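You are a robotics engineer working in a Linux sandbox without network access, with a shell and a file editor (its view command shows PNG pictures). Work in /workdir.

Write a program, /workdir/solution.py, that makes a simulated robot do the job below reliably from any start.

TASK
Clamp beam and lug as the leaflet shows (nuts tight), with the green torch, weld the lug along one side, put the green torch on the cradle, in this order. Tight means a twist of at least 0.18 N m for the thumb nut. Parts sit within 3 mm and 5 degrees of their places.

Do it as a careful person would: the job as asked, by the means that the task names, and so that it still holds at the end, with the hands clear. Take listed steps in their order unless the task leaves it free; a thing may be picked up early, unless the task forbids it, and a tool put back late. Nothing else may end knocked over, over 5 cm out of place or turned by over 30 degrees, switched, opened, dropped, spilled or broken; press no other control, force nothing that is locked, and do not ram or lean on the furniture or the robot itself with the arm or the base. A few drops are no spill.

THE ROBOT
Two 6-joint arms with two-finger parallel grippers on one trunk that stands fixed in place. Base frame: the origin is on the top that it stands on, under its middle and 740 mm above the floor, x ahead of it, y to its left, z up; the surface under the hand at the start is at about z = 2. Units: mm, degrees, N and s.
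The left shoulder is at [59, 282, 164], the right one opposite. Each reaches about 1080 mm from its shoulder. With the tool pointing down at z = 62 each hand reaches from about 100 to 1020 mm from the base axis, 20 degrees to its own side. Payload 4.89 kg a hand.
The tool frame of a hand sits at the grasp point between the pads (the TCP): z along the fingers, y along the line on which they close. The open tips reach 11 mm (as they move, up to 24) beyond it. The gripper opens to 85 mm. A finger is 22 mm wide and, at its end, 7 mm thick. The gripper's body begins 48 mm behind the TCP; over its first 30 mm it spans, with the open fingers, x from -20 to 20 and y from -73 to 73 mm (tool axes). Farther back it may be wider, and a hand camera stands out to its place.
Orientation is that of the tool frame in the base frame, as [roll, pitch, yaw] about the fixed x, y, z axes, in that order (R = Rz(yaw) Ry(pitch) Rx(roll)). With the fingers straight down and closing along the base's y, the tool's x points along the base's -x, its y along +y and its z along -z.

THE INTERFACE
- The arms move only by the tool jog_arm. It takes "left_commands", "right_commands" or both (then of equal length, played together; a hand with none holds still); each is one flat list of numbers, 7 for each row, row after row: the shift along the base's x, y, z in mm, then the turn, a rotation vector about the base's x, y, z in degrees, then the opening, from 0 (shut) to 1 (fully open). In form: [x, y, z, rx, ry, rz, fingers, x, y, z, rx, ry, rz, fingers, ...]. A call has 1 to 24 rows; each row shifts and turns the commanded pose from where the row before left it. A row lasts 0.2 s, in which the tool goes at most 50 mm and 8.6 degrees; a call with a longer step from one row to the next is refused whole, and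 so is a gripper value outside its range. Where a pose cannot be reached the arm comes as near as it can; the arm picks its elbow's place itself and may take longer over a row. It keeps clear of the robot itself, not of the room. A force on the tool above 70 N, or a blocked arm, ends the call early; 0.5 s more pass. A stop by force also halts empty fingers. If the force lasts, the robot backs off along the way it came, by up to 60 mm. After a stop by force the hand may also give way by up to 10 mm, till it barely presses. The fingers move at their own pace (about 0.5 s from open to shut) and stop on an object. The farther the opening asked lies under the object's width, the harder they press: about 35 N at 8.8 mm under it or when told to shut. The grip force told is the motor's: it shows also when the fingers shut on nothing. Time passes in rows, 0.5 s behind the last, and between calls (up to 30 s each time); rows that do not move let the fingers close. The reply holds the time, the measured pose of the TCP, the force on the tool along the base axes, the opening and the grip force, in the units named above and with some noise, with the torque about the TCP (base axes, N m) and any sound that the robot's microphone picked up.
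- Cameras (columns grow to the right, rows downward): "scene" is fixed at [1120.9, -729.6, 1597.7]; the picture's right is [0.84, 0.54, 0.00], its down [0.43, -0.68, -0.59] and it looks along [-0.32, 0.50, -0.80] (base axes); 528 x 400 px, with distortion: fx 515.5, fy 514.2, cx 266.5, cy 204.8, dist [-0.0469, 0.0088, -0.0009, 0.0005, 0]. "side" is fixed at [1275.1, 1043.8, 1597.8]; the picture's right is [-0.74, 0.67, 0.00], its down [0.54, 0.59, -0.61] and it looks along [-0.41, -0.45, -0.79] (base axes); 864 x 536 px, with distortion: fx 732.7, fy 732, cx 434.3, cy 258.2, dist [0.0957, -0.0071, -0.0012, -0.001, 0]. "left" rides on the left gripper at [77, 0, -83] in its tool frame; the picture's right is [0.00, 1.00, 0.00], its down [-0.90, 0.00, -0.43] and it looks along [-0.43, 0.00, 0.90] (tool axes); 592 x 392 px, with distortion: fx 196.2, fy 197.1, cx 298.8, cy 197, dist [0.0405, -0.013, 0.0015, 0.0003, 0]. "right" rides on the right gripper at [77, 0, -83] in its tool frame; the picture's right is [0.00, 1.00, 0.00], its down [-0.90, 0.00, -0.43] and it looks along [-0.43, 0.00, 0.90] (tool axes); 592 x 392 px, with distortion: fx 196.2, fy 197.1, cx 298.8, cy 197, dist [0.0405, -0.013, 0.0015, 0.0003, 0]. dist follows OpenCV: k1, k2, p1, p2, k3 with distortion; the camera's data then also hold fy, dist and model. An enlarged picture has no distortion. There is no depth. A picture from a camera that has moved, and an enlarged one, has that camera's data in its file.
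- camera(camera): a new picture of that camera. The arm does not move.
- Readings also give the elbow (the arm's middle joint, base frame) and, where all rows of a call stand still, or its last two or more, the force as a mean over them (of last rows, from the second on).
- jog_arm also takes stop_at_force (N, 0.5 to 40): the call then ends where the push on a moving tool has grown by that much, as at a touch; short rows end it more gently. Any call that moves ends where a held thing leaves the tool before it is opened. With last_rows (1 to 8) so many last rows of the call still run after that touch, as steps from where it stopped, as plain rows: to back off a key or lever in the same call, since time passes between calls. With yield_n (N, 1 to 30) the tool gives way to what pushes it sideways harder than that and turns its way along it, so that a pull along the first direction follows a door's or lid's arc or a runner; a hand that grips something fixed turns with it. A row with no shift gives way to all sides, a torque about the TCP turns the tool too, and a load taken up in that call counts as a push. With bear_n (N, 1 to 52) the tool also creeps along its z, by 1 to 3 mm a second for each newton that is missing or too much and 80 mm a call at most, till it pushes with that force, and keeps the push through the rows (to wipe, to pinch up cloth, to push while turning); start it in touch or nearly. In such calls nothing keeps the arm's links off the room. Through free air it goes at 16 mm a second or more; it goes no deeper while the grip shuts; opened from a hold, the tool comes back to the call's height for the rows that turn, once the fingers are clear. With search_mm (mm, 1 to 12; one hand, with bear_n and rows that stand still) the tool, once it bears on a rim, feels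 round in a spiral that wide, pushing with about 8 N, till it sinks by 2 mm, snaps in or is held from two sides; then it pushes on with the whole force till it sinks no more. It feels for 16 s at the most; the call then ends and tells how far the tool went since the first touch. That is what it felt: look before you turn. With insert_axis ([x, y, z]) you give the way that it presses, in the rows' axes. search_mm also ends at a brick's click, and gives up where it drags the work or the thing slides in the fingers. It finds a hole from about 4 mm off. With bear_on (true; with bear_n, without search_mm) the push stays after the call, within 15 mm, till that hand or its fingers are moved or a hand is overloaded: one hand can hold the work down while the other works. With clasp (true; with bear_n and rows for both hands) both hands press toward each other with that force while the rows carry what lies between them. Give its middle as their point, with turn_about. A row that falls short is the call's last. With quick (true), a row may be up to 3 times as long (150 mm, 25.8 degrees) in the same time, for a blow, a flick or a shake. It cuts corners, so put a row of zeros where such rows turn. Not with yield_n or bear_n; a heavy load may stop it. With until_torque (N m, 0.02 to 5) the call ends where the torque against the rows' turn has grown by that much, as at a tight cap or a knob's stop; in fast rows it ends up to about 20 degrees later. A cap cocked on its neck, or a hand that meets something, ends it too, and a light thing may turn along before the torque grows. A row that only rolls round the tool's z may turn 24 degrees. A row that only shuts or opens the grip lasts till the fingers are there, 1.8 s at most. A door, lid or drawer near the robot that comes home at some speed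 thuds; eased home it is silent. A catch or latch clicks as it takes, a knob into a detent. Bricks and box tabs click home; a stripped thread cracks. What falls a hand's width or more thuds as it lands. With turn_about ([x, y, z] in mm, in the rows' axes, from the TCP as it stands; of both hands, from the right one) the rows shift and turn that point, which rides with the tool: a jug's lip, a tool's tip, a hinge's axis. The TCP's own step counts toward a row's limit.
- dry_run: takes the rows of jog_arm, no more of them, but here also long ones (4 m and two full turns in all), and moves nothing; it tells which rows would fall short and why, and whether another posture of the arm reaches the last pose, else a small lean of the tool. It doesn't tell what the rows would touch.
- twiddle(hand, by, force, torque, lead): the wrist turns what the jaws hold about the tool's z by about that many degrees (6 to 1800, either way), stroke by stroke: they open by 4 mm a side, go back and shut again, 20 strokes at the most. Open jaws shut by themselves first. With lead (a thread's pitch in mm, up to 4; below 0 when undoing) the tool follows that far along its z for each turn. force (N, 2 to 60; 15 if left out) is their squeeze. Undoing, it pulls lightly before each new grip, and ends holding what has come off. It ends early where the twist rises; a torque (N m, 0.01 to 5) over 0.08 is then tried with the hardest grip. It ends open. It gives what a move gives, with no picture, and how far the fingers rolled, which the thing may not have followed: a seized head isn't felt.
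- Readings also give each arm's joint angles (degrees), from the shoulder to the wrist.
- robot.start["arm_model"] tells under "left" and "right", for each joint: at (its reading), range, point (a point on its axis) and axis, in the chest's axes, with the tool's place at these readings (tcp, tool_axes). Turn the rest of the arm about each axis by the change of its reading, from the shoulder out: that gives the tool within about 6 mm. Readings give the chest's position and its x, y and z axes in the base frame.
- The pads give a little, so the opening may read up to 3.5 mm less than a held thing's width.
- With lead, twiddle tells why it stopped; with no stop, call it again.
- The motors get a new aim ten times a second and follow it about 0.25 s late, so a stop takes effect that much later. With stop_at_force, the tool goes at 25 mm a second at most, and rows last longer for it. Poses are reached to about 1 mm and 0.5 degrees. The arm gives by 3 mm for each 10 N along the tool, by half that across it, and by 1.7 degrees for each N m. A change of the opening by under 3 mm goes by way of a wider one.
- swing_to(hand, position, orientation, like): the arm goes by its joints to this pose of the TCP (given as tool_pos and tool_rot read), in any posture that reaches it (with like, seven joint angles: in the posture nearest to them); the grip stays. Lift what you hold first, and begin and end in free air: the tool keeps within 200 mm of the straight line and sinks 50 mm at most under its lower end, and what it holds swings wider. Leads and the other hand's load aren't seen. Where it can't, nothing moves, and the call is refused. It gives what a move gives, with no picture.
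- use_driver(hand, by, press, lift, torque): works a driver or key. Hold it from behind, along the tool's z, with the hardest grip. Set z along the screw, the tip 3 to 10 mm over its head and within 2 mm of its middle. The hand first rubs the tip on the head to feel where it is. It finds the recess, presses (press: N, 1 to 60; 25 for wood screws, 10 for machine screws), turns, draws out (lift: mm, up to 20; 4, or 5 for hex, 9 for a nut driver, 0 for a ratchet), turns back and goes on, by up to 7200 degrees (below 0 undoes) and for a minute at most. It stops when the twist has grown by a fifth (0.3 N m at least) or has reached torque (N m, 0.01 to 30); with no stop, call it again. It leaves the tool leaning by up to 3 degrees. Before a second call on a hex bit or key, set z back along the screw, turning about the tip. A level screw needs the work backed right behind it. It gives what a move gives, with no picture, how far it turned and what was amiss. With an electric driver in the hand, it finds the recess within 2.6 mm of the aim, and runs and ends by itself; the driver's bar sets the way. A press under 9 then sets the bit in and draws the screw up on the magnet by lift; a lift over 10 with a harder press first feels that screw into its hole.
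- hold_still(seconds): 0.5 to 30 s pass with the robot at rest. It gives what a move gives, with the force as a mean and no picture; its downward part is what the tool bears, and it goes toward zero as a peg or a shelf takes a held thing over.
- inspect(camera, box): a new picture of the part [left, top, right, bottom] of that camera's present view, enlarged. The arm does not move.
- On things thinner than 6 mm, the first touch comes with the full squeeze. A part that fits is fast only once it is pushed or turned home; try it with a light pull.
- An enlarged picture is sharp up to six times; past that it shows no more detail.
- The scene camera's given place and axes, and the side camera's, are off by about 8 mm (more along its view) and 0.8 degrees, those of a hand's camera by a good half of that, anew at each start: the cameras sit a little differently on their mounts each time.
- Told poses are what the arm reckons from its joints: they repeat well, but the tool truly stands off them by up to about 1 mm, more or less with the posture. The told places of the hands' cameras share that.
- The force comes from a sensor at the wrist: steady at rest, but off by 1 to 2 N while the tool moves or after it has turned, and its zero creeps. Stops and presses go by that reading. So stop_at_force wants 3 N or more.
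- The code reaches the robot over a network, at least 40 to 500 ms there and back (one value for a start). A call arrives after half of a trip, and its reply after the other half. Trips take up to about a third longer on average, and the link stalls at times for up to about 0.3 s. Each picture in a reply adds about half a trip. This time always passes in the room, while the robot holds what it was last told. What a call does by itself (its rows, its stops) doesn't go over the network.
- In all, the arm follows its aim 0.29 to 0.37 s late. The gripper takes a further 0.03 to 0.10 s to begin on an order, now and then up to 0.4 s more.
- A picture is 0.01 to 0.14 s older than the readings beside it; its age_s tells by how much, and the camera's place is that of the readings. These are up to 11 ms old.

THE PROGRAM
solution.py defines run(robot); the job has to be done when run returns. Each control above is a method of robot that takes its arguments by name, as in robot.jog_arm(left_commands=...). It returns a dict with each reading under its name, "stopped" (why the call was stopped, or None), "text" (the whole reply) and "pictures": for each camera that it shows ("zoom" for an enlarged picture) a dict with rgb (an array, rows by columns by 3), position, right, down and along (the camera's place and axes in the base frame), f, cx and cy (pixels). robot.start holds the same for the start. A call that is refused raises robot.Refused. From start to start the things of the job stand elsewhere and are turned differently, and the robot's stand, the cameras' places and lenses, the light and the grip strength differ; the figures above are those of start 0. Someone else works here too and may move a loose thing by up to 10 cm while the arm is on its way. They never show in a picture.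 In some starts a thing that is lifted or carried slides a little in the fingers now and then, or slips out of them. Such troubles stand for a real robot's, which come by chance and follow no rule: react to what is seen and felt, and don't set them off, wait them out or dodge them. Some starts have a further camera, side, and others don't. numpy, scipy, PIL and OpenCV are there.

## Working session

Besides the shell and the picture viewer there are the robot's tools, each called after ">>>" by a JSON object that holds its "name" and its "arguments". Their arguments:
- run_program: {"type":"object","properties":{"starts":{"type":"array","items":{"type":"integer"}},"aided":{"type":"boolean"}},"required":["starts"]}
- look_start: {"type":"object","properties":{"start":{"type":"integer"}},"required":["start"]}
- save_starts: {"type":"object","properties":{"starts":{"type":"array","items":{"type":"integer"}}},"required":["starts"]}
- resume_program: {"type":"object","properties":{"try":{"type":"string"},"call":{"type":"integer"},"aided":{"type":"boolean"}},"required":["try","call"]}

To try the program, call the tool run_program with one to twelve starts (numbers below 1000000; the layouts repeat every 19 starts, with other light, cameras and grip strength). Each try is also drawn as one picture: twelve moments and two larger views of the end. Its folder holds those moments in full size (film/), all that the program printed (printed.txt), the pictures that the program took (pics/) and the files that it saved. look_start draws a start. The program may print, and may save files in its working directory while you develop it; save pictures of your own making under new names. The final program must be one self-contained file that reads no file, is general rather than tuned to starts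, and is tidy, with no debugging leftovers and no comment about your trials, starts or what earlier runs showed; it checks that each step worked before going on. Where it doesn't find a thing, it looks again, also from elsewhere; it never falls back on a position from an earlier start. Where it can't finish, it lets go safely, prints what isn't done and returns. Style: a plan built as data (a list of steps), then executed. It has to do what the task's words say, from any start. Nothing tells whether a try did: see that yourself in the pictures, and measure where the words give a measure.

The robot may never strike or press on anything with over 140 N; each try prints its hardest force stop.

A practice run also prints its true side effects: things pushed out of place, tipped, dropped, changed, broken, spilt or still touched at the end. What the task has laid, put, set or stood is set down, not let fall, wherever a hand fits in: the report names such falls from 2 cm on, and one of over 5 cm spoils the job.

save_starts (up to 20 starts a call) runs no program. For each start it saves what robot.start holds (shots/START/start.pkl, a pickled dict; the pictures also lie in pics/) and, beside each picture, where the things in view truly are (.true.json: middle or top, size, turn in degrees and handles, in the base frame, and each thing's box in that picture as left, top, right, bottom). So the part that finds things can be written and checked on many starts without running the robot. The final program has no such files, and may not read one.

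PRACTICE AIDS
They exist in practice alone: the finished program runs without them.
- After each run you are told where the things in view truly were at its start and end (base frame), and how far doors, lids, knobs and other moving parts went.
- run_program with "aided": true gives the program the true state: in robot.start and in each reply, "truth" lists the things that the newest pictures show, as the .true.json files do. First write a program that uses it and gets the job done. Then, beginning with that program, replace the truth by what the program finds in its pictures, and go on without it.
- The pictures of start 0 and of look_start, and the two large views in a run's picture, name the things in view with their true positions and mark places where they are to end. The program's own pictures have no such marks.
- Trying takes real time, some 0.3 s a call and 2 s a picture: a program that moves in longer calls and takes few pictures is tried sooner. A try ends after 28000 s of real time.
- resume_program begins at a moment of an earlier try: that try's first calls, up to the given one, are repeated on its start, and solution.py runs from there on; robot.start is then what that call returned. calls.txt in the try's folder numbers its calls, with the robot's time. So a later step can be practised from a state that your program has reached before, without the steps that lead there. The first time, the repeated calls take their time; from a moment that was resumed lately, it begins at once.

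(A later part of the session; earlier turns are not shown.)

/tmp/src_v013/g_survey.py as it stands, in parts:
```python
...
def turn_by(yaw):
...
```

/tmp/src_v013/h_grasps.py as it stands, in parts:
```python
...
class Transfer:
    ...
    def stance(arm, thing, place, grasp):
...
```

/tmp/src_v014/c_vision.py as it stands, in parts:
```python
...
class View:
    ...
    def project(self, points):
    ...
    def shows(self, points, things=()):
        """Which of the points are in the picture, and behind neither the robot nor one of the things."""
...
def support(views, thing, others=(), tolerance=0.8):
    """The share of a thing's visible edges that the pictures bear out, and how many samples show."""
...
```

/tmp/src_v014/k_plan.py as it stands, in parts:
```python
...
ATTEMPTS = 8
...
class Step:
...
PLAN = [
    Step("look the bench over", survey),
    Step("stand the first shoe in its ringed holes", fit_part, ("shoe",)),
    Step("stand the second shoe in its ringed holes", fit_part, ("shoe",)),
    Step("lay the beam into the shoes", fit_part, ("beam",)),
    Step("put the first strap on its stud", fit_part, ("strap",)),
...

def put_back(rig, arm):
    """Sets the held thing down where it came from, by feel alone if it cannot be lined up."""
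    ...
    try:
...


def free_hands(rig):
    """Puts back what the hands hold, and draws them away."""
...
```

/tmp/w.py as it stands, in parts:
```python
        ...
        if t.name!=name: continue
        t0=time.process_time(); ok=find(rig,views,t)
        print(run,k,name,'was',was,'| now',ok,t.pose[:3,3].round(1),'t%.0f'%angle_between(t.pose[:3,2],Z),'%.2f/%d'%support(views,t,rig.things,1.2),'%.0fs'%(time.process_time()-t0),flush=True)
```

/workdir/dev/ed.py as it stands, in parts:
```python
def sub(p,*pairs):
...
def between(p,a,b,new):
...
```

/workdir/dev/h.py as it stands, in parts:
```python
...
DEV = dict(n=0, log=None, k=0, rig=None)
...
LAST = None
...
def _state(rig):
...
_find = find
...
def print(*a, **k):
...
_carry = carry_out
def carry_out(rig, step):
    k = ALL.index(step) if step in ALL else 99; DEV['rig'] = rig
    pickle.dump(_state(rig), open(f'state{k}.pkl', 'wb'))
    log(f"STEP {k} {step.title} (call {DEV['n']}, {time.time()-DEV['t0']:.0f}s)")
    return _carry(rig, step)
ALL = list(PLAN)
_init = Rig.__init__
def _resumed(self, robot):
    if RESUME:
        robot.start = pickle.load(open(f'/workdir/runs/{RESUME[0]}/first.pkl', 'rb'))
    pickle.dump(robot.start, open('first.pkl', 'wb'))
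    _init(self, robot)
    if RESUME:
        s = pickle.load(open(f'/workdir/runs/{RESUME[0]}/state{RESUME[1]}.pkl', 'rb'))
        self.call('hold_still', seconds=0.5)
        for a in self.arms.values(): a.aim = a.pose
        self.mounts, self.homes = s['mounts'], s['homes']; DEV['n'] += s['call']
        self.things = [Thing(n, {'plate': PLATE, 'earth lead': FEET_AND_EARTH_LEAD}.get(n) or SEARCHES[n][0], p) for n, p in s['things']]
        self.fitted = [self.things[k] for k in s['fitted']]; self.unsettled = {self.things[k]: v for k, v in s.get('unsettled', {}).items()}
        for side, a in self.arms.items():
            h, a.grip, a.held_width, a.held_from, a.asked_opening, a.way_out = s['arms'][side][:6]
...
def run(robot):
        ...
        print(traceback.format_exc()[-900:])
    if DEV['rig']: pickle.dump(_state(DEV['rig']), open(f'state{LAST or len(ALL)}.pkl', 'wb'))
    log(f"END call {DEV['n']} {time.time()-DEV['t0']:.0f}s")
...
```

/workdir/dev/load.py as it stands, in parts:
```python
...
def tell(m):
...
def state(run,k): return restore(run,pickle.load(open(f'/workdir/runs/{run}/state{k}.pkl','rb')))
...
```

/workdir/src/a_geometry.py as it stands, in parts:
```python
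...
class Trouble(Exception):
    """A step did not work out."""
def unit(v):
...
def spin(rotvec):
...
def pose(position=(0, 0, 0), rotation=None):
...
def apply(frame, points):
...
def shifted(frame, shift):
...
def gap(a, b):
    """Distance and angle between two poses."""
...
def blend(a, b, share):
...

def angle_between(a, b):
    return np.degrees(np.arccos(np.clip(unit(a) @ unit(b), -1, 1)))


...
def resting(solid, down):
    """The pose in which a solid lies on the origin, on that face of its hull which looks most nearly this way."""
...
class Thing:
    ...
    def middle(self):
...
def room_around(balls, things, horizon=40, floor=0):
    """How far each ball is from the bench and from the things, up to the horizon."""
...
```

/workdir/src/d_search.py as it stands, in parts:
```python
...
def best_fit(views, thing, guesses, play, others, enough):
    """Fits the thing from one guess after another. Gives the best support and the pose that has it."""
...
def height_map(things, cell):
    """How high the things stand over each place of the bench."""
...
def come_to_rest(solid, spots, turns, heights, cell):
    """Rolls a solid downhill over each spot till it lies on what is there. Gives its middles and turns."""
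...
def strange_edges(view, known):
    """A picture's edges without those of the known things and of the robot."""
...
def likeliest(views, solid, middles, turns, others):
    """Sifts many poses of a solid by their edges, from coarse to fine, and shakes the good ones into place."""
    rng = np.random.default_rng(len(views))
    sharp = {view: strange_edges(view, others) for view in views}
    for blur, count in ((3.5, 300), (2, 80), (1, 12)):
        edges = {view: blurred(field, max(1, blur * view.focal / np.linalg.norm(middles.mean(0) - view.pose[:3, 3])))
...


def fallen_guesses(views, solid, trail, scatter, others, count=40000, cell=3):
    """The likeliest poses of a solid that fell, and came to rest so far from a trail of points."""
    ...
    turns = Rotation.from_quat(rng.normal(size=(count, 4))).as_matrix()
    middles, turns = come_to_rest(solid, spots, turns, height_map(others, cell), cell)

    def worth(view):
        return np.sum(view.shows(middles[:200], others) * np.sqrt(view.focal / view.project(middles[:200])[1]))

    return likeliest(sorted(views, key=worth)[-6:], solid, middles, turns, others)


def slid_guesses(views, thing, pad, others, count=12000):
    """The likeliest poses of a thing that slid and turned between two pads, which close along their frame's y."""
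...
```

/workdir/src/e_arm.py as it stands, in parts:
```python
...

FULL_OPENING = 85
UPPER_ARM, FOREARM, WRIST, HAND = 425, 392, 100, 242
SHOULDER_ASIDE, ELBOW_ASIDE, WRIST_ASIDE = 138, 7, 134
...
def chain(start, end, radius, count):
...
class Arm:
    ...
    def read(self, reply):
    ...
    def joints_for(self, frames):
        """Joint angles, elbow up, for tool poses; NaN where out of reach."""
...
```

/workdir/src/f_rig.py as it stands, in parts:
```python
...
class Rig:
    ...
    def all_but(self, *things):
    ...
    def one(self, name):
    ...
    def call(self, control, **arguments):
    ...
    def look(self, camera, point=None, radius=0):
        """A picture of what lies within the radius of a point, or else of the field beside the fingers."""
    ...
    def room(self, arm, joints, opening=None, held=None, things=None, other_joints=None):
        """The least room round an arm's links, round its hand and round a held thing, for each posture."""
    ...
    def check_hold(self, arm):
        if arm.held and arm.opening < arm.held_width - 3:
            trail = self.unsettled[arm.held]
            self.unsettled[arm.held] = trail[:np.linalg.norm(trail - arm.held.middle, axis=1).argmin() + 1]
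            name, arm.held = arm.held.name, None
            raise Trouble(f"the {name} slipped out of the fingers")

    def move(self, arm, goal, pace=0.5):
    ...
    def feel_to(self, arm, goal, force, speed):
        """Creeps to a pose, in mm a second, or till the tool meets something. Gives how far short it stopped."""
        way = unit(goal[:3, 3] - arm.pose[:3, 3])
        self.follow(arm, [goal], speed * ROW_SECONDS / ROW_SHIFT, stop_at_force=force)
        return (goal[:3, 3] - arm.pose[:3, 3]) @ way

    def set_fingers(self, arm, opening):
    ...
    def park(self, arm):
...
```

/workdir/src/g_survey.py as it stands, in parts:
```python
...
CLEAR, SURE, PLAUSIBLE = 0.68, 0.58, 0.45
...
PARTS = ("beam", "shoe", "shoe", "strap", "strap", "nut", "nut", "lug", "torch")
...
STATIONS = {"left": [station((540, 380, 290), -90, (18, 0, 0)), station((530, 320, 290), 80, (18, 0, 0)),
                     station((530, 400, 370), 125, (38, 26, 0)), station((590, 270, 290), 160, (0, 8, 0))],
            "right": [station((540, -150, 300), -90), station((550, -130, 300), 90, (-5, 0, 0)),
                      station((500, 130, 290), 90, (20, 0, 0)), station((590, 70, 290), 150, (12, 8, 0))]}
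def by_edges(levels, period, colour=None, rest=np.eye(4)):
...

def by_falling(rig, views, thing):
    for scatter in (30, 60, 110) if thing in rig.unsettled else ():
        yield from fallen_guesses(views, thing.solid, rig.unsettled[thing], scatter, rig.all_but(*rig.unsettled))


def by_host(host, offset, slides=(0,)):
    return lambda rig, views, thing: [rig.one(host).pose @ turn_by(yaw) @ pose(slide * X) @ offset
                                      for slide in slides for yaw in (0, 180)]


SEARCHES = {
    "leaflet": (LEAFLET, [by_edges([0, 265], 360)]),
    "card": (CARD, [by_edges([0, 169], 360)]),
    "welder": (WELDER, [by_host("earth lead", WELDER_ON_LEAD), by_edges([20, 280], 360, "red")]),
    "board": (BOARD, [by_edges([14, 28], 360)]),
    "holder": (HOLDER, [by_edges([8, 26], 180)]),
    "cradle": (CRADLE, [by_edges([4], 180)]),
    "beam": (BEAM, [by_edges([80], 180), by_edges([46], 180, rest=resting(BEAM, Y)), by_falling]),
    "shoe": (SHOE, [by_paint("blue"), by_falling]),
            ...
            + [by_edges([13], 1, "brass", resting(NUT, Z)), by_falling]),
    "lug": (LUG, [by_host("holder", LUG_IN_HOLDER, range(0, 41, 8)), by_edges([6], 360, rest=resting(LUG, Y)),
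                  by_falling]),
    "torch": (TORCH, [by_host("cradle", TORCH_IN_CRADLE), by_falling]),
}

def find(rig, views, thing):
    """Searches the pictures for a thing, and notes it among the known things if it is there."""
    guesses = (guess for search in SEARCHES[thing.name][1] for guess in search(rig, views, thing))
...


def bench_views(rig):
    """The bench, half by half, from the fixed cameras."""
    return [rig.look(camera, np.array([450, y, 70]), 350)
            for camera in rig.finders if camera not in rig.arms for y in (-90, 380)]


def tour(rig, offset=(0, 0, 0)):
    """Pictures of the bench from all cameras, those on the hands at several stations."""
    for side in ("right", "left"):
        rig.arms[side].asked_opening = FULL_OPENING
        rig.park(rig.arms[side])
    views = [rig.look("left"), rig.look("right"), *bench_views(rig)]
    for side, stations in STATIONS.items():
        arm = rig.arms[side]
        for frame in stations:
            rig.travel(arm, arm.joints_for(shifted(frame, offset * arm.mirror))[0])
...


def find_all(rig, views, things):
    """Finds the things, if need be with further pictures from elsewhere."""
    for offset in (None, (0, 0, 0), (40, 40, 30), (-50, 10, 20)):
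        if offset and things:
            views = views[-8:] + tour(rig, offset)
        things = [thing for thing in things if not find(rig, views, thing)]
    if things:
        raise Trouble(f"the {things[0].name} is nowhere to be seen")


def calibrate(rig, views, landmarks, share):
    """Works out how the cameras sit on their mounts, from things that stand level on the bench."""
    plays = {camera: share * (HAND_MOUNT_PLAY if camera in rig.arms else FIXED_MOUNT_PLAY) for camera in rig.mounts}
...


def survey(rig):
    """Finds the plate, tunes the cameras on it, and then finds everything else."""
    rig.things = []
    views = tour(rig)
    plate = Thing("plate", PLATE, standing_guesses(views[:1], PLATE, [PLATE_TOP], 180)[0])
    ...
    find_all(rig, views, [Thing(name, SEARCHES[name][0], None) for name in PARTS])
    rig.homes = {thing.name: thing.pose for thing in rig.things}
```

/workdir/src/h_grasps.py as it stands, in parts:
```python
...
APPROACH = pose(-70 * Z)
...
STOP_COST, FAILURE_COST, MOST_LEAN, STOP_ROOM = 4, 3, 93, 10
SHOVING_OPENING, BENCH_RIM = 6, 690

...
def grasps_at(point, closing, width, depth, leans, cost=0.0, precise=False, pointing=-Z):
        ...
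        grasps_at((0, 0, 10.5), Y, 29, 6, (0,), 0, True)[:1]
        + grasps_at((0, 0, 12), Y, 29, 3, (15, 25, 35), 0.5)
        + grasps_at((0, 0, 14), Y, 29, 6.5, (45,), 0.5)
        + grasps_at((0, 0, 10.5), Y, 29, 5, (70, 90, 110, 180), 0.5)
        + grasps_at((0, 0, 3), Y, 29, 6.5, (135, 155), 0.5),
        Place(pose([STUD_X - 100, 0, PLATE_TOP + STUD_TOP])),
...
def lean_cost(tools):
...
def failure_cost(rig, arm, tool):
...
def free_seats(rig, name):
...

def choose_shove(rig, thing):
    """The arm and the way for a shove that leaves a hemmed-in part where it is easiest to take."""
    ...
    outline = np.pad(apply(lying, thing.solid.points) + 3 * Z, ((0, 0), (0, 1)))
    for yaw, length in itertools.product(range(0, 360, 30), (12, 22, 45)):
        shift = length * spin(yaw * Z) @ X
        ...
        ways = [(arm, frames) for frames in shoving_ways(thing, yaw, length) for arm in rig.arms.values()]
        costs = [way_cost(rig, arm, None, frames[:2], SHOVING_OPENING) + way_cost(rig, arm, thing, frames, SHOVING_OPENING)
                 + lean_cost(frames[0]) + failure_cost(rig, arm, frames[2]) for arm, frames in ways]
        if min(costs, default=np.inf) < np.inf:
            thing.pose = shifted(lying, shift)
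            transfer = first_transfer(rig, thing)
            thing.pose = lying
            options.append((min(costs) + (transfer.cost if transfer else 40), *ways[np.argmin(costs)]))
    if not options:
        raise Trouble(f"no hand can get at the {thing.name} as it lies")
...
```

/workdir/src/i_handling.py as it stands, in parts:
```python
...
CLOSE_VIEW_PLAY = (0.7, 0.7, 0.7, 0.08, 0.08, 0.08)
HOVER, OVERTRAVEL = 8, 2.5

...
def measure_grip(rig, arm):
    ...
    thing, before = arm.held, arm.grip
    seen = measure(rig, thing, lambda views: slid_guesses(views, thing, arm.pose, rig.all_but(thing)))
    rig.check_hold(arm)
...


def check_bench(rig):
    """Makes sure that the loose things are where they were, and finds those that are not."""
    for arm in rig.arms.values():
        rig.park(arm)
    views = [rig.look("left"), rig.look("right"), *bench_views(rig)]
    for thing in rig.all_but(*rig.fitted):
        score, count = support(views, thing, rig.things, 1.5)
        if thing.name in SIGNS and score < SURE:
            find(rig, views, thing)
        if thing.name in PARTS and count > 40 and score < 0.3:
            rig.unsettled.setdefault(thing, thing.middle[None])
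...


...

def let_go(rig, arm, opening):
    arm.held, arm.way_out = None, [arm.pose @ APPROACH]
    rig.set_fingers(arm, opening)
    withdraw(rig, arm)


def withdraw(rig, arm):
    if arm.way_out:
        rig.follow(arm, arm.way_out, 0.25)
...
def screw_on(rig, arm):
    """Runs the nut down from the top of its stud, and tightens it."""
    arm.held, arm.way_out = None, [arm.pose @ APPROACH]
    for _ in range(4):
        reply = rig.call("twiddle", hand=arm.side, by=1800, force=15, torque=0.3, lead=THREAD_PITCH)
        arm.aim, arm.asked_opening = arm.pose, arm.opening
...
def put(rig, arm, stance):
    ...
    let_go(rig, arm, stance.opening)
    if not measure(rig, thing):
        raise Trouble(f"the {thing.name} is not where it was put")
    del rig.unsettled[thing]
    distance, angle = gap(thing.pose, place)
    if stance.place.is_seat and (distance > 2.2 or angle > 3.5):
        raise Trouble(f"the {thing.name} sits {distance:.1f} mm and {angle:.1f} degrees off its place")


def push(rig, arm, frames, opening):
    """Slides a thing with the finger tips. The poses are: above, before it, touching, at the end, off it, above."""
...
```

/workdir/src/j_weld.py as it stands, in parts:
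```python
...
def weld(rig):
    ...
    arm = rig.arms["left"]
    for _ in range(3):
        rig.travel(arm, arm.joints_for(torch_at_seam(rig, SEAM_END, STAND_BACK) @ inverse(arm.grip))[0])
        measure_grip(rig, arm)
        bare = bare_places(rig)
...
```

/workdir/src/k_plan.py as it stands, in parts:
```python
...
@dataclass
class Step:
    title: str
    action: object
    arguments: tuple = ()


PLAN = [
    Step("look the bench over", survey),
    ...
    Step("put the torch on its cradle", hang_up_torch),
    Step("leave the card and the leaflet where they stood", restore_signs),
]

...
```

View /workdir/dev/t.png

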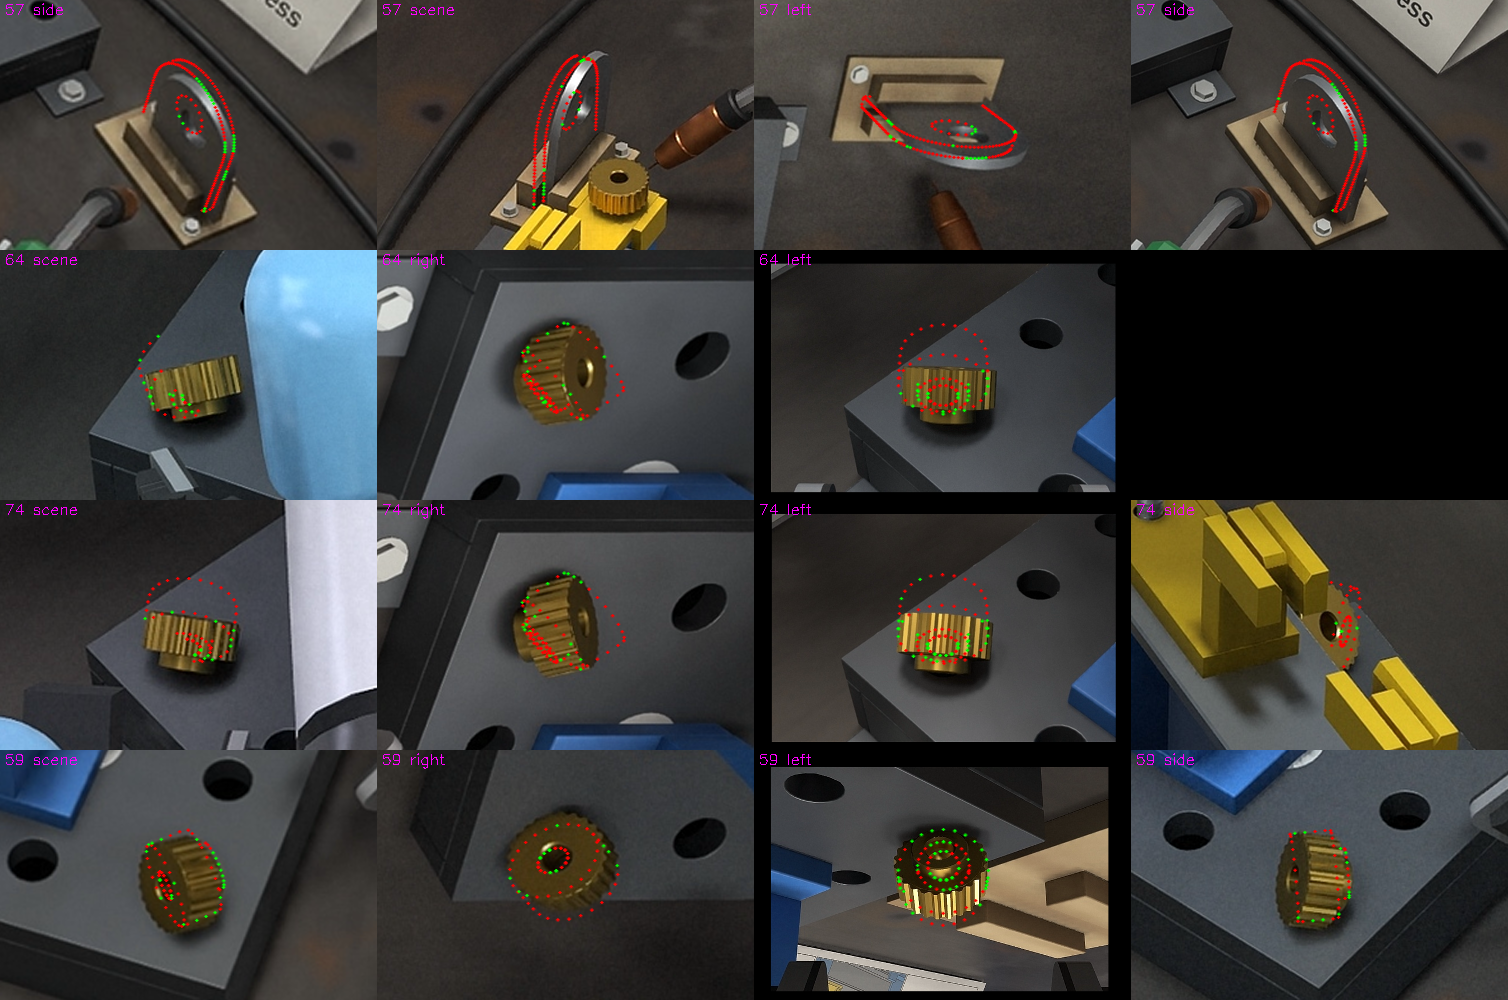

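```bash
cd /workdir && python - <<'E'
exec(open('dev/ed.py').read())
sub('src/d_search.py',("""    rng = np.random.default_rng(len(views))
    sharp = {view: strange_edges(view, others) for view in views}
""","""    def worth(view):
        return np.sum(view.shows(middles[:200], others) * np.sqrt(view.focal / view.project(middles[:200])[1]))

    rng = np.random.default_rng(len(views))
    sharp = {view: strange_edges(view, others) for view in sorted(views, key=worth)[-6:]}
"""))
between('src/d_search.py','    middles, turns = come_to_rest(solid, spots, turns, height_map(others, cell), cell)',None,'''    yield from likeliest(views, solid, *come_to_rest(solid, spots, turns, height_map(others, cell), cell), others)


def shaken_guesses(views, thing, frame, scatter, others, count=12000):
    """The likeliest poses of a thing that has shifted and turned by about so much along and round a frame's axes."""
    shakes = np.random.default_rng(len(views)).normal(size=(count, 6)) * scatter
    turns = spin(shakes[:, 3:] @ frame[:3, :3].T)
    middles = apply(frame, shakes[:, :3]) + turns @ (thing.middle - frame[:3, 3])
    yield from likeliest(views, thing.solid, middles, turns @ thing.pose[:3, :3], others)
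''')
between('src/g_survey.py','def by_falling(','SEARCHES = {','''def by_falling(rig, views, thing):
    if thing in rig.unsettled:
        others = rig.all_but(*rig.unsettled)
        yield from shaken_guesses(views, thing, pose(thing.middle), (4, 4, 4, 15, 15, 10), others)
        for scatter in (30, 60, 110):
            yield from fallen_guesses(views, thing.solid, rig.unsettled[thing], scatter, others)


def by_host(host, offset, scatter):
    def guesses(rig, views, thing):
        frame = rig.one(host).pose @ offset
        yield from (frame, rig.one(host).pose @ turn_by(180) @ offset)
        frame = rig.homes.get(thing.name, frame)
        yield from shaken_guesses(views, thing.at(frame), frame, scatter, rig.all_but(thing, *rig.unsettled))
    return guesses


''')
sub('src/g_survey.py',("""[by_host("earth lead", WELDER_ON_LEAD), by_edges""","""[by_host("earth lead", WELDER_ON_LEAD, (30, 30, 0, 0, 0, 10)), by_edges"""),
("""range(0, 41, 8)), by_edges([6], 360, rest=resting(LUG, Y)),
                  by_falling]),""","""(20, 1.5, 0.5, 8, 3, 2)),
                  by_edges([6], 360, rest=resting(LUG, Y)), by_falling]),"""),
("""by_host("cradle", TORCH_IN_CRADLE)""","""by_host("cradle", TORCH_IN_CRADLE, (15, 2, 3, 25, 3, 3))"""))
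between('src/g_survey.py','def find(rig','def bench_views(','''def find(rig, views, thing, needed=PLAUSIBLE):
    """Searches the pictures for a thing, and notes it among the known things if they bear it out so well."""
    guesses = (guess for search in SEARCHES[thing.name][1] for guess in search(rig, views, thing))
    if thing.pose is not None:
        guesses = itertools.chain([thing.pose], guesses)
    play = FREE if thing.name in PARTS else STANDING
    score, found = best_fit(views, thing, guesses, play, rig.all_but(thing, *rig.unsettled), max(needed, SURE))
    if score > needed:
        thing.pose = found
        rig.things = [*rig.all_but(thing), thing]
        rig.unsettled.pop(thing, None)
        rig.homes.setdefault(thing.name, found)
    return score > needed


''')
between('src/g_survey.py','def find_all(','def calibrate(','''def find_all(rig, views, things):
    """Finds the things, if need be with further pictures from elsewhere."""
    for offset, needed in ((None, 0.62), ((0, 0, 0), 0.56), ((40, 40, 30), 0.52), ((-50, 10, 20), 0.48)):
        if offset and things:
            views = views[-8:] + tour(rig, offset)
        things = [thing for thing in things
                  if not find(rig, views, thing, needed if thing in rig.unsettled else PLAUSIBLE)]
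    if things:
        raise Trouble(f"the {things[0].name} is nowhere to be seen")


''')
sub('src/g_survey.py',("    rig.things = []\n    views = tour(rig)","    rig.things, rig.homes = [], {}\n    views = tour(rig)"),
("    rig.homes = {thing.name: thing.pose for thing in rig.things}\n",""))
sub('src/f_rig.py',("""        if arm.held and arm.opening < arm.held_width - 3:
            trail = self.unsettled[arm.held]
            self.unsettled[arm.held] = trail[:np.linalg.norm(trail - arm.held.middle, axis=1).argmin() + 1]
            name, arm.held = arm.held.name, None
            raise Trouble(f"the {name} slipped out of the fingers")
""","""        thing = arm.held
        if not thing or arm.opening > arm.held_width - 3:
            return
        self.set_fingers(arm, 0)
        arm.held_width = arm.opening
        if arm.opening > EMPTY_OPENING:
            raise Trouble(f"the {thing.name} is no longer held as it was taken")
        trail, arm.held = self.unsettled[thing], None
        self.unsettled[thing] = trail[:np.linalg.norm(trail - thing.middle, axis=1).argmin() + 1]
        self.set_fingers(arm, SHOVING_OPENING)
        raise Trouble(f"the {thing.name} slipped out of the fingers")
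"""),("""        way = unit(goal[:3, 3] - arm.pose[:3, 3])
""","""        self.call("hold_still", seconds=0.5)
        way = unit(goal[:3, 3] - arm.pose[:3, 3])
"""))
sub('src/e_arm.py',("FULL_OPENING = 85\n","FULL_OPENING, SHOVING_OPENING, EMPTY_OPENING = 85, 6, 1.5\n"))
sub('src/h_grasps.py',("SHOVING_OPENING, BENCH_RIM = 6, 690","BENCH_RIM = 690"),
("""        + grasps_at((0, 0, 12), Y, 29, 3, (15, 25, 35), 0.5)
        + grasps_at((0, 0, 14), Y, 29, 6.5, (45,), 0.5)
""","""        + grasps_at((0, 0, 20), Y, 29, 14, (15, 25, 35), 0.5)
        + grasps_at((0, 0, 18.5), Y, 29, 11.3, (45,), 0.5)
"""),("""        + grasps_at((0, 0, 3), Y, 29, 6.5, (135, 155), 0.5),""","""        + grasps_at((0, 0, -1.5), Y, 29, 11.3, (135,), 0.5)
        + grasps_at((0, 0, -3), Y, 29, 14, (155,), 0.5),"""),
("(12, 22, 45)):","(12, 22, 45, 80)):"),
("""            thing.pose = lying
            options.append((min(costs) + (transfer.cost if transfer else 40), *ways[np.argmin(costs)]))
""","""            onward = transfer.cost if transfer else 40 + np.linalg.norm(thing.middle - rig.one("plate").middle) / 8
            thing.pose = lying
            options.append((min(costs) + onward, *ways[np.argmin(costs)]))
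"""))
sub('src/i_handling.py',("slid_guesses(views, thing, arm.pose, rig.all_but(thing))","shaken_guesses(views, thing, arm.pose, SLIDE, rig.all_but(thing))"),
("HOVER, OVERTRAVEL","SLIDE = (13, 0, 13, 0, 20, 0)\nHOVER, OVERTRAVEL"),
("""def let_go(rig, arm, opening):
    arm.held, arm.way_out = None, [arm.pose @ APPROACH]
    rig.set_fingers(arm, opening)
""","""def let_go(rig, arm, opening):
    \"\"\"Opens the fingers that far, and farther where there is room, and draws them back.\"\"\"
    arm.held, arm.way_out = None, [arm.pose @ APPROACH]
    joints = arm.joints_for([blend(arm.pose, arm.pose @ APPROACH, share) for share in (0, 0.3, 0.6, 1)])
    wider = [wide for wide in np.minimum(opening + np.array([12, 25, 45]), FULL_OPENING)
             if rig.room(arm, joints, wide)[1].min() > 5]
    rig.set_fingers(arm, max([opening, *wider]))
"""),
("""    \"\"\"Runs the nut down from the top of its stud, and tightens it.\"\"\"
""","""    \"\"\"Runs the nut down from the top of its stud, and tightens it.\"\"\"
    if angle_between(arm.pose[:3, 2], -Z) > 5:
        raise Trouble("the nut has turned in the fingers")
"""),
("""    if not measure(rig, thing):
        raise Trouble(f"the {thing.name} is not where it was put")
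    del rig.unsettled[thing]
    distance, angle = gap(thing.pose, place)
    if stance.place.is_seat and (distance > 2.2 or angle > 3.5):
""","""    if not stance.place.is_seat:
        return
    if not measure(rig, thing):
        raise Trouble(f"the {thing.name} is not where it was put")
    del rig.unsettled[thing]
    distance, angle = gap(thing.pose, place)
    if distance > 2.2 or angle > 3.5:
"""))
sub('dev/h.py',("def find(rig, views, thing):\n    t = time.process_time(); ok = _find(rig, views, thing)","def find(rig, views, thing, *a):\n    t = time.process_time(); ok = _find(rig, views, thing, *a)"))
E
sed -i 's/ok=find(rig,views,t)/ok=find(rig,views,t,0.62)/' /tmp/w.py; (python /tmp/w.py nut > /tmp/o1 2>&1 &) ; python /tmp/w.py lug beam shoe strap | cut -c1-170; cat /tmp/o1 | cut -c1-170
```

```text
015_start36 23 beam was [687.2 193.5  -0.1] h112.3 t0.1 0.75/3036 2s | now True [687.2 193.5  -0.1] t0 0.75/3036 2s
015_start57 5 shoe was [407.6 -14.8  35.9] h-14.6 t89.9 0.73/3643 6s | now True [407.6 -14.8  35.9] t90 0.72/3643 10s
015_start57 33 beam was [669.4 272.6  -0.1] h117.5 t0.3 0.81/3093 1s | now True [669.4 272.6  -0.1] t0 0.80/3093 1s
015_start57 35 beam was [667.8 271.3  -0. ] h117.6 t0.3 0.82/3093 1s | now True [667.8 271.3  -0. ] t0 0.82/3093 2s
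015_start57 37 beam was [677.3 352.2  -0.5] h117.5 t0.5 0.78/3405 2s | now True [677.3 352.2  -0.5] t0 0.77/3405 2s
015_start57 51 strap was [ 576.8 -132.3   28.5] h-82.4 t23.3 0.75/3263 3s | now True [ 576.8 -132.4   28.5] t23 0.74/3263 6s
015_start57 71 lug was [519.8 558.9  -0.6] h-65.5 t89.5 0.65/392 2s | now True [389.2 520.1   8. ] t5 0.74/1157 7s
015_start58 5 shoe was [ 680.1 -196.    12. ] h-3.6 t2.8 0.74/3027 6s | now True [ 680.1 -196.    12. ] t3 0.73/3027 11s
015_start58 26 strap was [ 419.3 -145.    31.5] h122.4 t89.9 0.74/2962 5s | now True [ 419.3 -145.    31.5] t90 0.72/2961 7s
015_start59 81 lug was [515.1 653.3 -11.3] h89.6 t92.6 0.58/1257 24s | now True [388.3 443.3   6.5] t0 0.73/1232 7s
015_start60 5 shoe was [ 598.5 -109.6   26.7] h-93.1 t20.3 0.75/3230 5s | now True [ 598.5 -109.6   26.7] t20 0.74/3229 8s
015_start60 26 beam was [151.6 342.9  23.1] h92.6 t43.0 0.63/704 3s | now False [674.2 253.4  44. ] t1 0.11/2664 59s
015_start61 17 beam was [675.7  78.8  -0.3] h104.3 t0.1 0.74/2990 2s | now True [675.7  78.8  -0.3] t0 0.73/2990 2s
015_start61 19 beam was [675.5  79.   -0.1] h104.2 t0.2 0.72/2998 2s | now True [675.5  79.   -0.1] t0 0.72/2998 1s
015_start62 23 beam was [696.9 256.3   0.6] h85.5 t0.1 0.86/2958 2s | now True [696.9 256.3   0.6] t0 0.86/2958 2s
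015_start62 55 lug was [389.6 512.8   7.7] h89.9 t0.3 0.69/1115 0s | now True [389.6 512.8   7.7] t0 0.68/1115 0s
015_start62 58 lug was [395.1 481.9  33.3] h106.1 t111.7 0.85/890 9s | now True [395.1 481.9  33.3] t112 0.85/890 35s
015_start62 76 lug was [307.7 216.2   6.1] h8.3 t90.2 0.58/583 2s | now False [491.3 249.9 132.9] t0 0.07/1318 58s
015_start64 10 shoe was [ 383.5 -121.9   36. ] h97.8 t89.7 0.73/3156 4s | now True [ 383.5 -121.9   36. ] t90 0.71/3156 7s
015_start64 36 strap was [355.3 215.8  12. ] h91.8 t9.7 0.77/2852 3s | now True [355.4 215.9  11.9] t10 0.77/2852 5s
015_start64 39 strap was [298.7 358.3  17.5] h40.7 t14.5 0.74/3041 5s | now True [298.7 358.3  17.5] t14 0.73/3041 10s
015_start65 29 beam was [663.5 269.8  -1.4] h110.6 t0.2 0.81/3027 1s | now True [663.5 269.8  -1.4] t0 0.80/3027 2s
015_start65 84 lug was [372.1 777.1   7.9] h-169.0 t91.5 0.83/1037 1s | now True [372.1 777.1   7.9] t91 0.83/1037 8s
015_start65 85 lug was [364.9 777.8   1.2] h-164.4 t90.2 0.85/1117 0s | now True [364.9 777.8   1.3] t90 0.85/1117 0s
015_start74 5 shoe was [625.5 -96.5  26.2] h-98.0 t20.3 0.75/3212 5s | now True [625.6 -96.5  26.2] t20 0.74/3212 6s
015_start74 13 shoe was [645.9  38.4  35.8] h163.6 t89.8 0.69/3170 4s | now True [645.9  38.5  35.8] t90 0.69/3170 4s
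015_start74 28 beam was [681.  192.2  -0.6] h109.8 t0.1 0.81/3417 1s | now True [681.  192.2  -0.6] t0 0.81/3417 2s
015_start74 37 strap was [ 687.4 -182.2   11.9] h91.1 t9.8 0.74/3254 2s | now True [ 687.3 -182.2   11.8] t10 0.73/3254 4s
015_start74 45 strap was [288.4 145.4  12.4] h-46.1 t9.7 0.75/3612 4s | now True [288.4 145.4  12.4] t10 0.75/3612 6s
015_start36 57 nut was [688.8 293.8  -0. ] h28.5 t0.0 0.58/560 1s | now True [688.8 293.7  17. ] t180 0.77/769 7s
015_start36 59 nut was [688.8 293.7  16. ] h-35.2 t180.0 0.75/958 0s | now True [688.7 293.7  16. ] t180 0.75/954 0s
015_start58 53 nut was [534.7 -32.1   0. ] h-2.0 t0.0 0.76/39 1s | now True [710.9 237.7  17. ] t180 0.71/721 7s
015_start59 47 nut was [699.4 378.2  17. ] h-133.7 t180.0 0.68/979 4s | now True [699.6 378.1  17. ] t180 0.66/971 7s
015_start59 49 nut was [635.  356.3  -0. ] h-15.9 t0.0 0.84/604 1s | now True [635.  356.3  -0. ] t0 0.82/606 1s
015_start59 57 nut was [699.4 393.9  17. ] h150.8 t180.0 0.67/940 4s | now True [699.4 393.9  17. ] t180 0.67/942 7s
015_start59 65 nut was [572.1   8.3  48.7] h128.2 t67.0 0.65/630 0s | now True [572.    8.4  48.8] t68 0.65/628 14s
015_start61 41 nut was [657.1 441.3  17. ] h164.6 t180.0 0.70/924 3s | now True [657.3 441.1  17. ] t180 0.70/923 7s
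015_start61 53 nut was [ 535.2 -131.3   -0. ] h0.0 t0.0 0.63/49 1s | now True [572.    8.4  49.1] t67 0.66/599 13s
015_start64 48 nut was [679.3 375.3  17. ] h178.9 t180.0 0.66/1027 3s | now True [679.4 375.2  17. ] t180 0.66/1029 8s
015_start64 68 nut was [533.7 -81.8   0. ] h0.0 t0.0 0.65/39 1s | now True [419.8  43.9  46.1] t43 0.70/587 45s
015_start65 68 nut was [668.4 425.7  -0. ] h35.1 t0.0 0.79/680 1s | now True [668.5 425.5  -0. ] t0 0.78/680 1s
015_start74 67 nut was [683.7 308.8  17. ] h-144.4 t180.0 0.68/926 4s | now True [683.7 308.8  17. ] t180 0.71/927 6s
015_start74 73 nut was [535.1 -79.8   0. ] h0.0 t0.0 0.62/83 1s | now True [421.4  42.6  47.4] t54 0.68/572 10s
015_start74 74 nut was [462.4 500.3  -0. ] h16.7 t0.0 0.75/466 0s | now True [462.2 500.2  -0. ] t0 0.71/463 0s
```

```bash
cd /workdir && python - <<'E'
exec(open('dev/ed.py').read())
sub('src/k_plan.py',("""class Step:
    title: str
    action: object
    arguments: tuple = ()
""","""class Step:
    \"\"\"A step that tidies up is taken even where an earlier step has failed.\"\"\"
    title: str
    action: object
    arguments: tuple = ()
    tidies_up: bool = False
"""),("""    Step("leave the card and the leaflet where they stood", restore_signs),
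""","""    Step("leave the card and the leaflet where they stood", restore_signs, tidies_up=True),
    Step("take the hands away", free_hands, tidies_up=True),
"""))
between('src/k_plan.py','def carry_out(',None,'''def carry_out(rig, step):
    for attempt in range(ATTEMPTS):
        try:
            if attempt or step.tidies_up:
                free_hands(rig)
            step.action(rig, *step.arguments)
            return True
        except (Trouble, rig.robot.Refused) as trouble:
            print(f"{step.title}: {trouble}")
    return False


def run(robot):
    rig, not_done = Rig(robot), []
    for step in PLAN:
        if (not_done and not step.tidies_up) or not carry_out(rig, step):
            not_done.append(step.title)
    if not_done:
        print("Not done: " + "; ".join(not_done))
''')
sub('src/i_handling.py',('''def check_bench(rig):
    """Makes sure that the loose things are where they were, and finds those that are not."""
    for arm in rig.arms.values():
        rig.park(arm)
    views = [rig.look("left"), rig.look("right"), *bench_views(rig)]
    for thing in rig.all_but(*rig.fitted):
        score, count = support(views, thing, rig.things, 1.5)
        if thing.name in SIGNS and score < SURE:
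            find(rig, views, thing)
        if thing.name in PARTS''','''def check_signs(rig):
    """Takes pictures of the bench with the arms out of the way, and notes where the signs now stand."""
    views = overview(rig)
    for sign in [thing for thing in rig.things if thing.name in SIGNS]:
        if support(views, sign, rig.things, 1.5)[0] < SURE:
            find(rig, views, sign)
    return views


def check_bench(rig):
    """Makes sure that the loose things are where they were, and finds those that are not."""
    views = check_signs(rig)
    for thing in rig.all_but(*rig.fitted):
        score, count = support(views, thing, rig.things, 1.5)
        if thing.name in PARTS'''))
sub('src/g_survey.py',('''def bench_views(rig):
    """The bench, half by half, from the fixed cameras."""
    return [rig.look(camera, np.array([450, y, 70]), 350)
            for camera in rig.finders if camera not in rig.arms for y in (-90, 380)]
''','''def overview(rig):
    """The bench from the hands at rest and, half by half, from the fixed cameras."""
    for side in ("right", "left"):
        rig.park(rig.arms[side])
    return [rig.look("left"), rig.look("right"), *[rig.look(camera, np.array([450, y, 70]), 350)
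                                                   for camera in rig.finders if camera not in rig.arms for y in (-90, 380)]]
'''),('''    for side in ("right", "left"):
        rig.arms[side].asked_opening = FULL_OPENING
        rig.park(rig.arms[side])
    views = [rig.look("left"), rig.look("right"), *bench_views(rig)]
    for side, stations in STATIONS.items():
        arm = rig.arms[side]
''','''    views = overview(rig)
    for side, stations in STATIONS.items():
        arm = rig.arms[side]
        rig.set_fingers(arm, FULL_OPENING)
'''))
sub('src/j_weld.py',("""    for _ in range(3):
        check_bench(rig)
        shoved""","""    for _ in range(3):
        check_signs(rig)
        shoved"""))
sub('dev/h.py',("""if DEV['rig']: pickle.dump(_state(DEV['rig']), open(f'state{LAST or len(ALL)}.pkl', 'wb'))""","""if DEV['rig']: pickle.dump(_state(DEV['rig']), open(f'state{LAST or len(ALL)}.pkl', 'wb'))"""))
E
cat > /tmp/p.py <<'E'
exec(open('/workdir/dev/sim.py').read().split("if __name__")[0])
for run in sys.argv[1:]:
    rig=state(run,6)
    rig.things=[t for t in rig.things if t.name!='welder']+[Thing('welder',WELDER,rig.one('earth lead').pose@WELDER_ON_LEAD)]
    for n in range(2):
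        ok,out=play(rig,'nut'); print(run,ok,*out,sep='\n   ',flush=True)
E
(python /tmp/p.py 015_start36 014_start45 > /tmp/o1 2>&1 &) ; python /tmp/p.py 015_start74 015_start64 014_start48; sleep 20; cat /tmp/o1
```

```text
Traceback (most recent call last):
  File "/tmp/p.py", line 1, in <module>
    exec(open('/workdir/dev/sim.py').read().split("if __name__")[0])
    ~~~~^^^^^^^^^^^^^^^^^^^^^^^^^^^^^^^^^^^^^^^^^^^^^^^^^^^^^^^^^^^^
  File "<string>", line 2, in <module>
  File "<string>", line 2, in <module>
  File "/workdir/src/k_plan.py", line 30, in <module>
    Step("take the hands away", free_hands, tidies_up=True),
                                ^^^^^^^^^^
NameError: name 'free_hands' is not definedTraceback (most recent call last):
  File "/tmp/p.py", line 1, in <module>
    exec(open('/workdir/dev/sim.py').read().split("if __name__")[0])
    ~~~~^^^^^^^^^^^^^^^^^^^^^^^^^^^^^^^^^^^^^^^^^^^^^^^^^^^^^^^^^^^^
  File "<string>", line 2, in <module>
  File "<string>", line 2, in <module>
  File "/workdir/src/k_plan.py", line 30, in <module>
    Step("take the hands away", free_hands, tidies_up=True),
                                ^^^^^^^^^^
NameError: name 'free_hands' is not defined
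```

```bash
cd /workdir && python - <<'E'
s=open('src/k_plan.py').read()
i=s.index('def put_back('); j=s.index('def carry_out(')
block=s[i:j]; open('src/k_plan.py','w').write(s[:i]+s[j:])
t=open('src/i_handling.py').read(); k=t.index('def push(')
open('src/i_handling.py','w').write(t[:k]+block+t[k:])
E
(python /tmp/p.py 015_start36 014_start45 > /tmp/o1 2>&1 &) ; timeout 560 python /tmp/p.py 015_start74 015_start64 014_start48;  cat /tmp/o1
```

```text
015_start74
   True
   nut [659. 354.] l w29  to [490.  80. 156.] dn[-0.  0. -1.] cost 0.5 (0.5 0.0) lean 0 0 17s 3 3 2
015_start74
   True
   SHOVE left [ 40. -69.   0.] lean 0 room [33.  3. 40.] 141s
   nut [502. 431.] l w29  to [490. 320. 155.] dn[-0.  0. -1.] cost 0.5 (0.5 0.0) lean 0 0 1s 2 3 2
015_start64
   True
   nut [640. 347.] l w29  to [489.  80. 156.] dn[ 0.  0. -1.] cost 0.5 (0.5 0.0) lean 0 0 14s 2 3 2
015_start64
   True
   nut [458. 479.] l w29 STOP to [319.  30.   9.] dn[ 0.  0. -1.] cost 13.0 (5.8 2.2) lean 45 45 15s 3 6 3
   nut [319.  30.] l w29  to [489. 320. 155.] dn[ 0.  0. -1.] cost 0.5 (0.5 0.0) lean 0 0 1s 2 4 2
014_start48
   True
   nut [474. 474.] l w29  to [490. 130. 155.] dn[-0. -0. -1.] cost 0.7 (0.7 0.0) lean 0 0 3s 3 4 2
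014_start48
   True
   nut [443. 625.] l w29  to [490. 370. 156.] dn[-0. -0. -1.] cost 2.3 (2.3 0.0) lean 0 0 2s 2 3 2
015_start36
   True
   nut [659. 354.] l w29  to [490.  80. 155.] dn[-0. -0. -1.] cost 0.5 (0.5 0.0) lean 0 0 17s 2 3 3
015_start36
   True
   SHOVE left [-40.  69.   0.] lean 20 room [40.  3. 40.] 148s
   nut [423. 569.] l w29  to [490. 320. 156.] dn[-0. -0. -1.] cost 2.8 (2.8 0.0) lean 0 0 1s 2 3 2
014_start45
   True
   nut [643. 347.] l w29  to [491.  80. 155.] dn[ 0. -0. -1.] cost 0.5 (0.5 0.0) lean 0 0 17s 2 3 3
```

```bash
cd /workdir && cat /tmp/o1 | tail -4; python - <<'E'
exec(open('dev/ed.py').read())
sub('src/a_geometry.py',('''def angle_between(a, b):''','''def in_steps(frames, step=12):
    """The poses on the straight ways from each pose to the next."""
    return [frames[0]] + [blend(a, b, share) for a, b in zip(frames, frames[1:])
                          for share in np.linspace(0, 1, int(gap(a, b)[0] / step) + 2)[1:]]


def angle_between(a, b):'''))
sub('src/h_grasps.py',("""        + grasps_at((0, 0, 18.5), Y, 29, 11.3, (45,), 0.5)
""","""        + grasps_at((0, 0, 18.5), Y, 29, 11.3, (45,), 0.5)
        + grasps_at((0, 0, 13), Y, 29, 5, (25, 35), 2.5)
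"""),("""        costs = [way_cost(rig, arm, None, frames[:2], SHOVING_OPENING) + way_cost(rig, arm, thing, frames, SHOVING_OPENING)
                 + lean_cost(frames[0]) + failure_cost(rig, arm, frames[2]) for arm, frames in ways]
""","""        costs = [shove_cost(rig, arm, thing, frames) for arm, frames in ways]
"""),('''def choose_shove(rig, thing):''','''def shove_cost(rig, arm, thing, frames):
    if way_cost(rig, arm, thing, frames, SHOVING_OPENING) == np.inf:
        return np.inf
    return (way_cost(rig, arm, None, in_steps(frames[:2]), SHOVING_OPENING)
            + way_cost(rig, arm, thing, in_steps(frames, 6), SHOVING_OPENING)
            + lean_cost(frames[0]) + failure_cost(rig, arm, frames[2]))


def choose_shove(rig, thing):'''))
sub('src/i_handling.py',("arm.joints_for([blend(arm.pose, arm.pose @ APPROACH, share) for share in (0, 0.3, 0.6, 1)])","arm.joints_for(in_steps([arm.pose, *arm.way_out]))"))
E
cat > /tmp/p.py <<'E'
exec(open('/workdir/dev/sim.py').read().split("if __name__")[0])
for run in sys.argv[1:]:
    rig=state(run,6)
    rig.things=[t for t in rig.things if t.name!='welder']+[Thing('welder',WELDER,rig.one('earth lead').pose@WELDER_ON_LEAD)]
    n=max([t for t in rig.things if t.name=='nut'],key=lambda t:t.middle[0]); n.pose=shifted(free_seats(rig,'nut')[int(free_seats(rig,'nut')[1].pose[1,3]<free_seats(rig,'nut')[0].pose[1,3])].pose,-7*Z); rig.fitted.append(n)
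    ok,out=play(rig,'nut'); print(run,ok,*out,sep='\n   ',flush=True)
E
pkill -f /tmp/p.py; (python /tmp/p.py 015_start36 014_start45 > /tmp/o1 2>&1 &) ; timeout 560 python /tmp/p.py 015_start74 015_start64; sleep 10; cat /tmp/o1
```

```text
014_start45
   True
   nut [461. 479.] l w29 STOP to [661. 370.   9.] dn[-0. -0. -1.] cost 12.4 (5.2 2.2) lean 35 35 16s 2 3 2
   nut [661. 370.] l w29  to [491. 320. 156.] dn[-0. -0. -1.] cost 0.5 (0.5 0.0) lean 0 0 1s 2 2 2
015_start74
   True
   SHOVE left [ 19. -11.   0.] lean 60 room [35.  3. 40.] 152s
   nut [481. 489.] l w29 STOP to [660. 200.   9.] dn[-0. -0. -1.] cost 12.5 (5.3 2.2) lean 45 45 14s 4 3 2
   nut [660. 200.] l w29  to [490. 320. 155.] dn[-0.  0. -1.] cost 0.5 (0.5 0.0) lean 0 0 1s 2 2 2
015_start64
   True
   nut [458. 479.] l w29 STOP to [319.  30.   9.] dn[ 0.  0. -1.] cost 13.0 (5.8 2.2) lean 45 45 21s 3 6 3
   nut [319.  30.] l w29  to [489. 320. 155.] dn[ 0.  0. -1.] cost 0.5 (0.5 0.0) lean 0 0 1s 2 4 2
015_start36
   True
   SHOVE left [ 19. -11.   0.] lean 60 room [40.  3. 40.] 146s
   nut [482. 489.] l w29 STOP to [660. 200.   9.] dn[-0. -0. -1.] cost 12.5 (5.3 2.2) lean 45 45 15s 3 3 2
   nut [660. 200.] l w29  to [490. 320. 156.] dn[-0. -0. -1.] cost 0.5 (0.5 0.0) lean 0 0 1s 3 2 2
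014_start45
   True
   nut [461. 479.] l w29 STOP to [661. 370.   9.] dn[-0. -0. -1.] cost 12.4 (5.2 2.2) lean 35 35 19s 2 3 2
   nut [661. 370.] l w29  to [491. 320. 156.] dn[-0. -0. -1.] cost 0.5 (0.5 0.0) lean 0 0 1s 2 2 2
```

```bash
cd /workdir && cat > /tmp/p2.py <<'E'
exec(open('/workdir/dev/sim.py').read().split("if __name__")[0])
k=int(sys.argv[1])
rig=state('015_start36',k)
rig.things=[t for t in rig.things if t.name!='welder']+[Thing('welder',WELDER,rig.one('earth lead').pose@WELDER_ON_LEAD)]
thing=min([t for t in rig.things if t.name=='nut'],key=lambda t:t.middle[0]); lying=thing.pose
m=first_transfer(rig,thing); print(k,'direct',m and tell(m))
for yaw,length in itertools.product(range(0,360,30),(22,45)):
    shift=length*spin(yaw*Z)@X
    outline = np.pad(apply(lying, thing.solid.points) + 3 * Z, ((0, 0), (0, 1)))
    room = room_around(outline + np.linspace(0, 1, 7)[:, None, None] * np.append(shift, 0), rig.all_but(thing)).min(1)
    if room.min()<0: continue
    ways=[(a,f) for f in shoving_ways(thing,yaw,length) for a in rig.arms.values()]
    costs=np.array([shove_cost(rig,a,thing,f) for a,f in ways])
    if len(costs) and costs.min()<np.inf:
        thing.pose=shifted(lying,shift); m=first_transfer(rig,thing); thing.pose=lying
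        a,f=ways[costs.argmin()]
        print(k,yaw,length,a.side,'n',np.isfinite(costs).sum(),'cost %.1f'%costs.min(),'z',f[2][:3,2].round(2),'y',f[2][:3,1].round(2),'tip',(apply(f[2],25*Z)-thing.middle).round(),'then',m and round(m.cost,1),flush=True)
E
(timeout 560 python /tmp/p2.py 1 > /tmp/o1 2>&1 &) ; timeout 560 python /tmp/p2.py 6; sleep 30; cat /tmp/o1
```

```text
6 direct None
6 330 22 left n 1 cost 7.5 z [-0.43 -0.75 -0.5 ] y [ 0.25  0.43 -0.87] tip [-21.  12.   5.] then 12.5
1 direct None
1 330 22 left n 1 cost 7.5 z [-0.43 -0.75 -0.5 ] y [ 0.25  0.43 -0.87] tip [-21.  12.   5.] then 12.5
```

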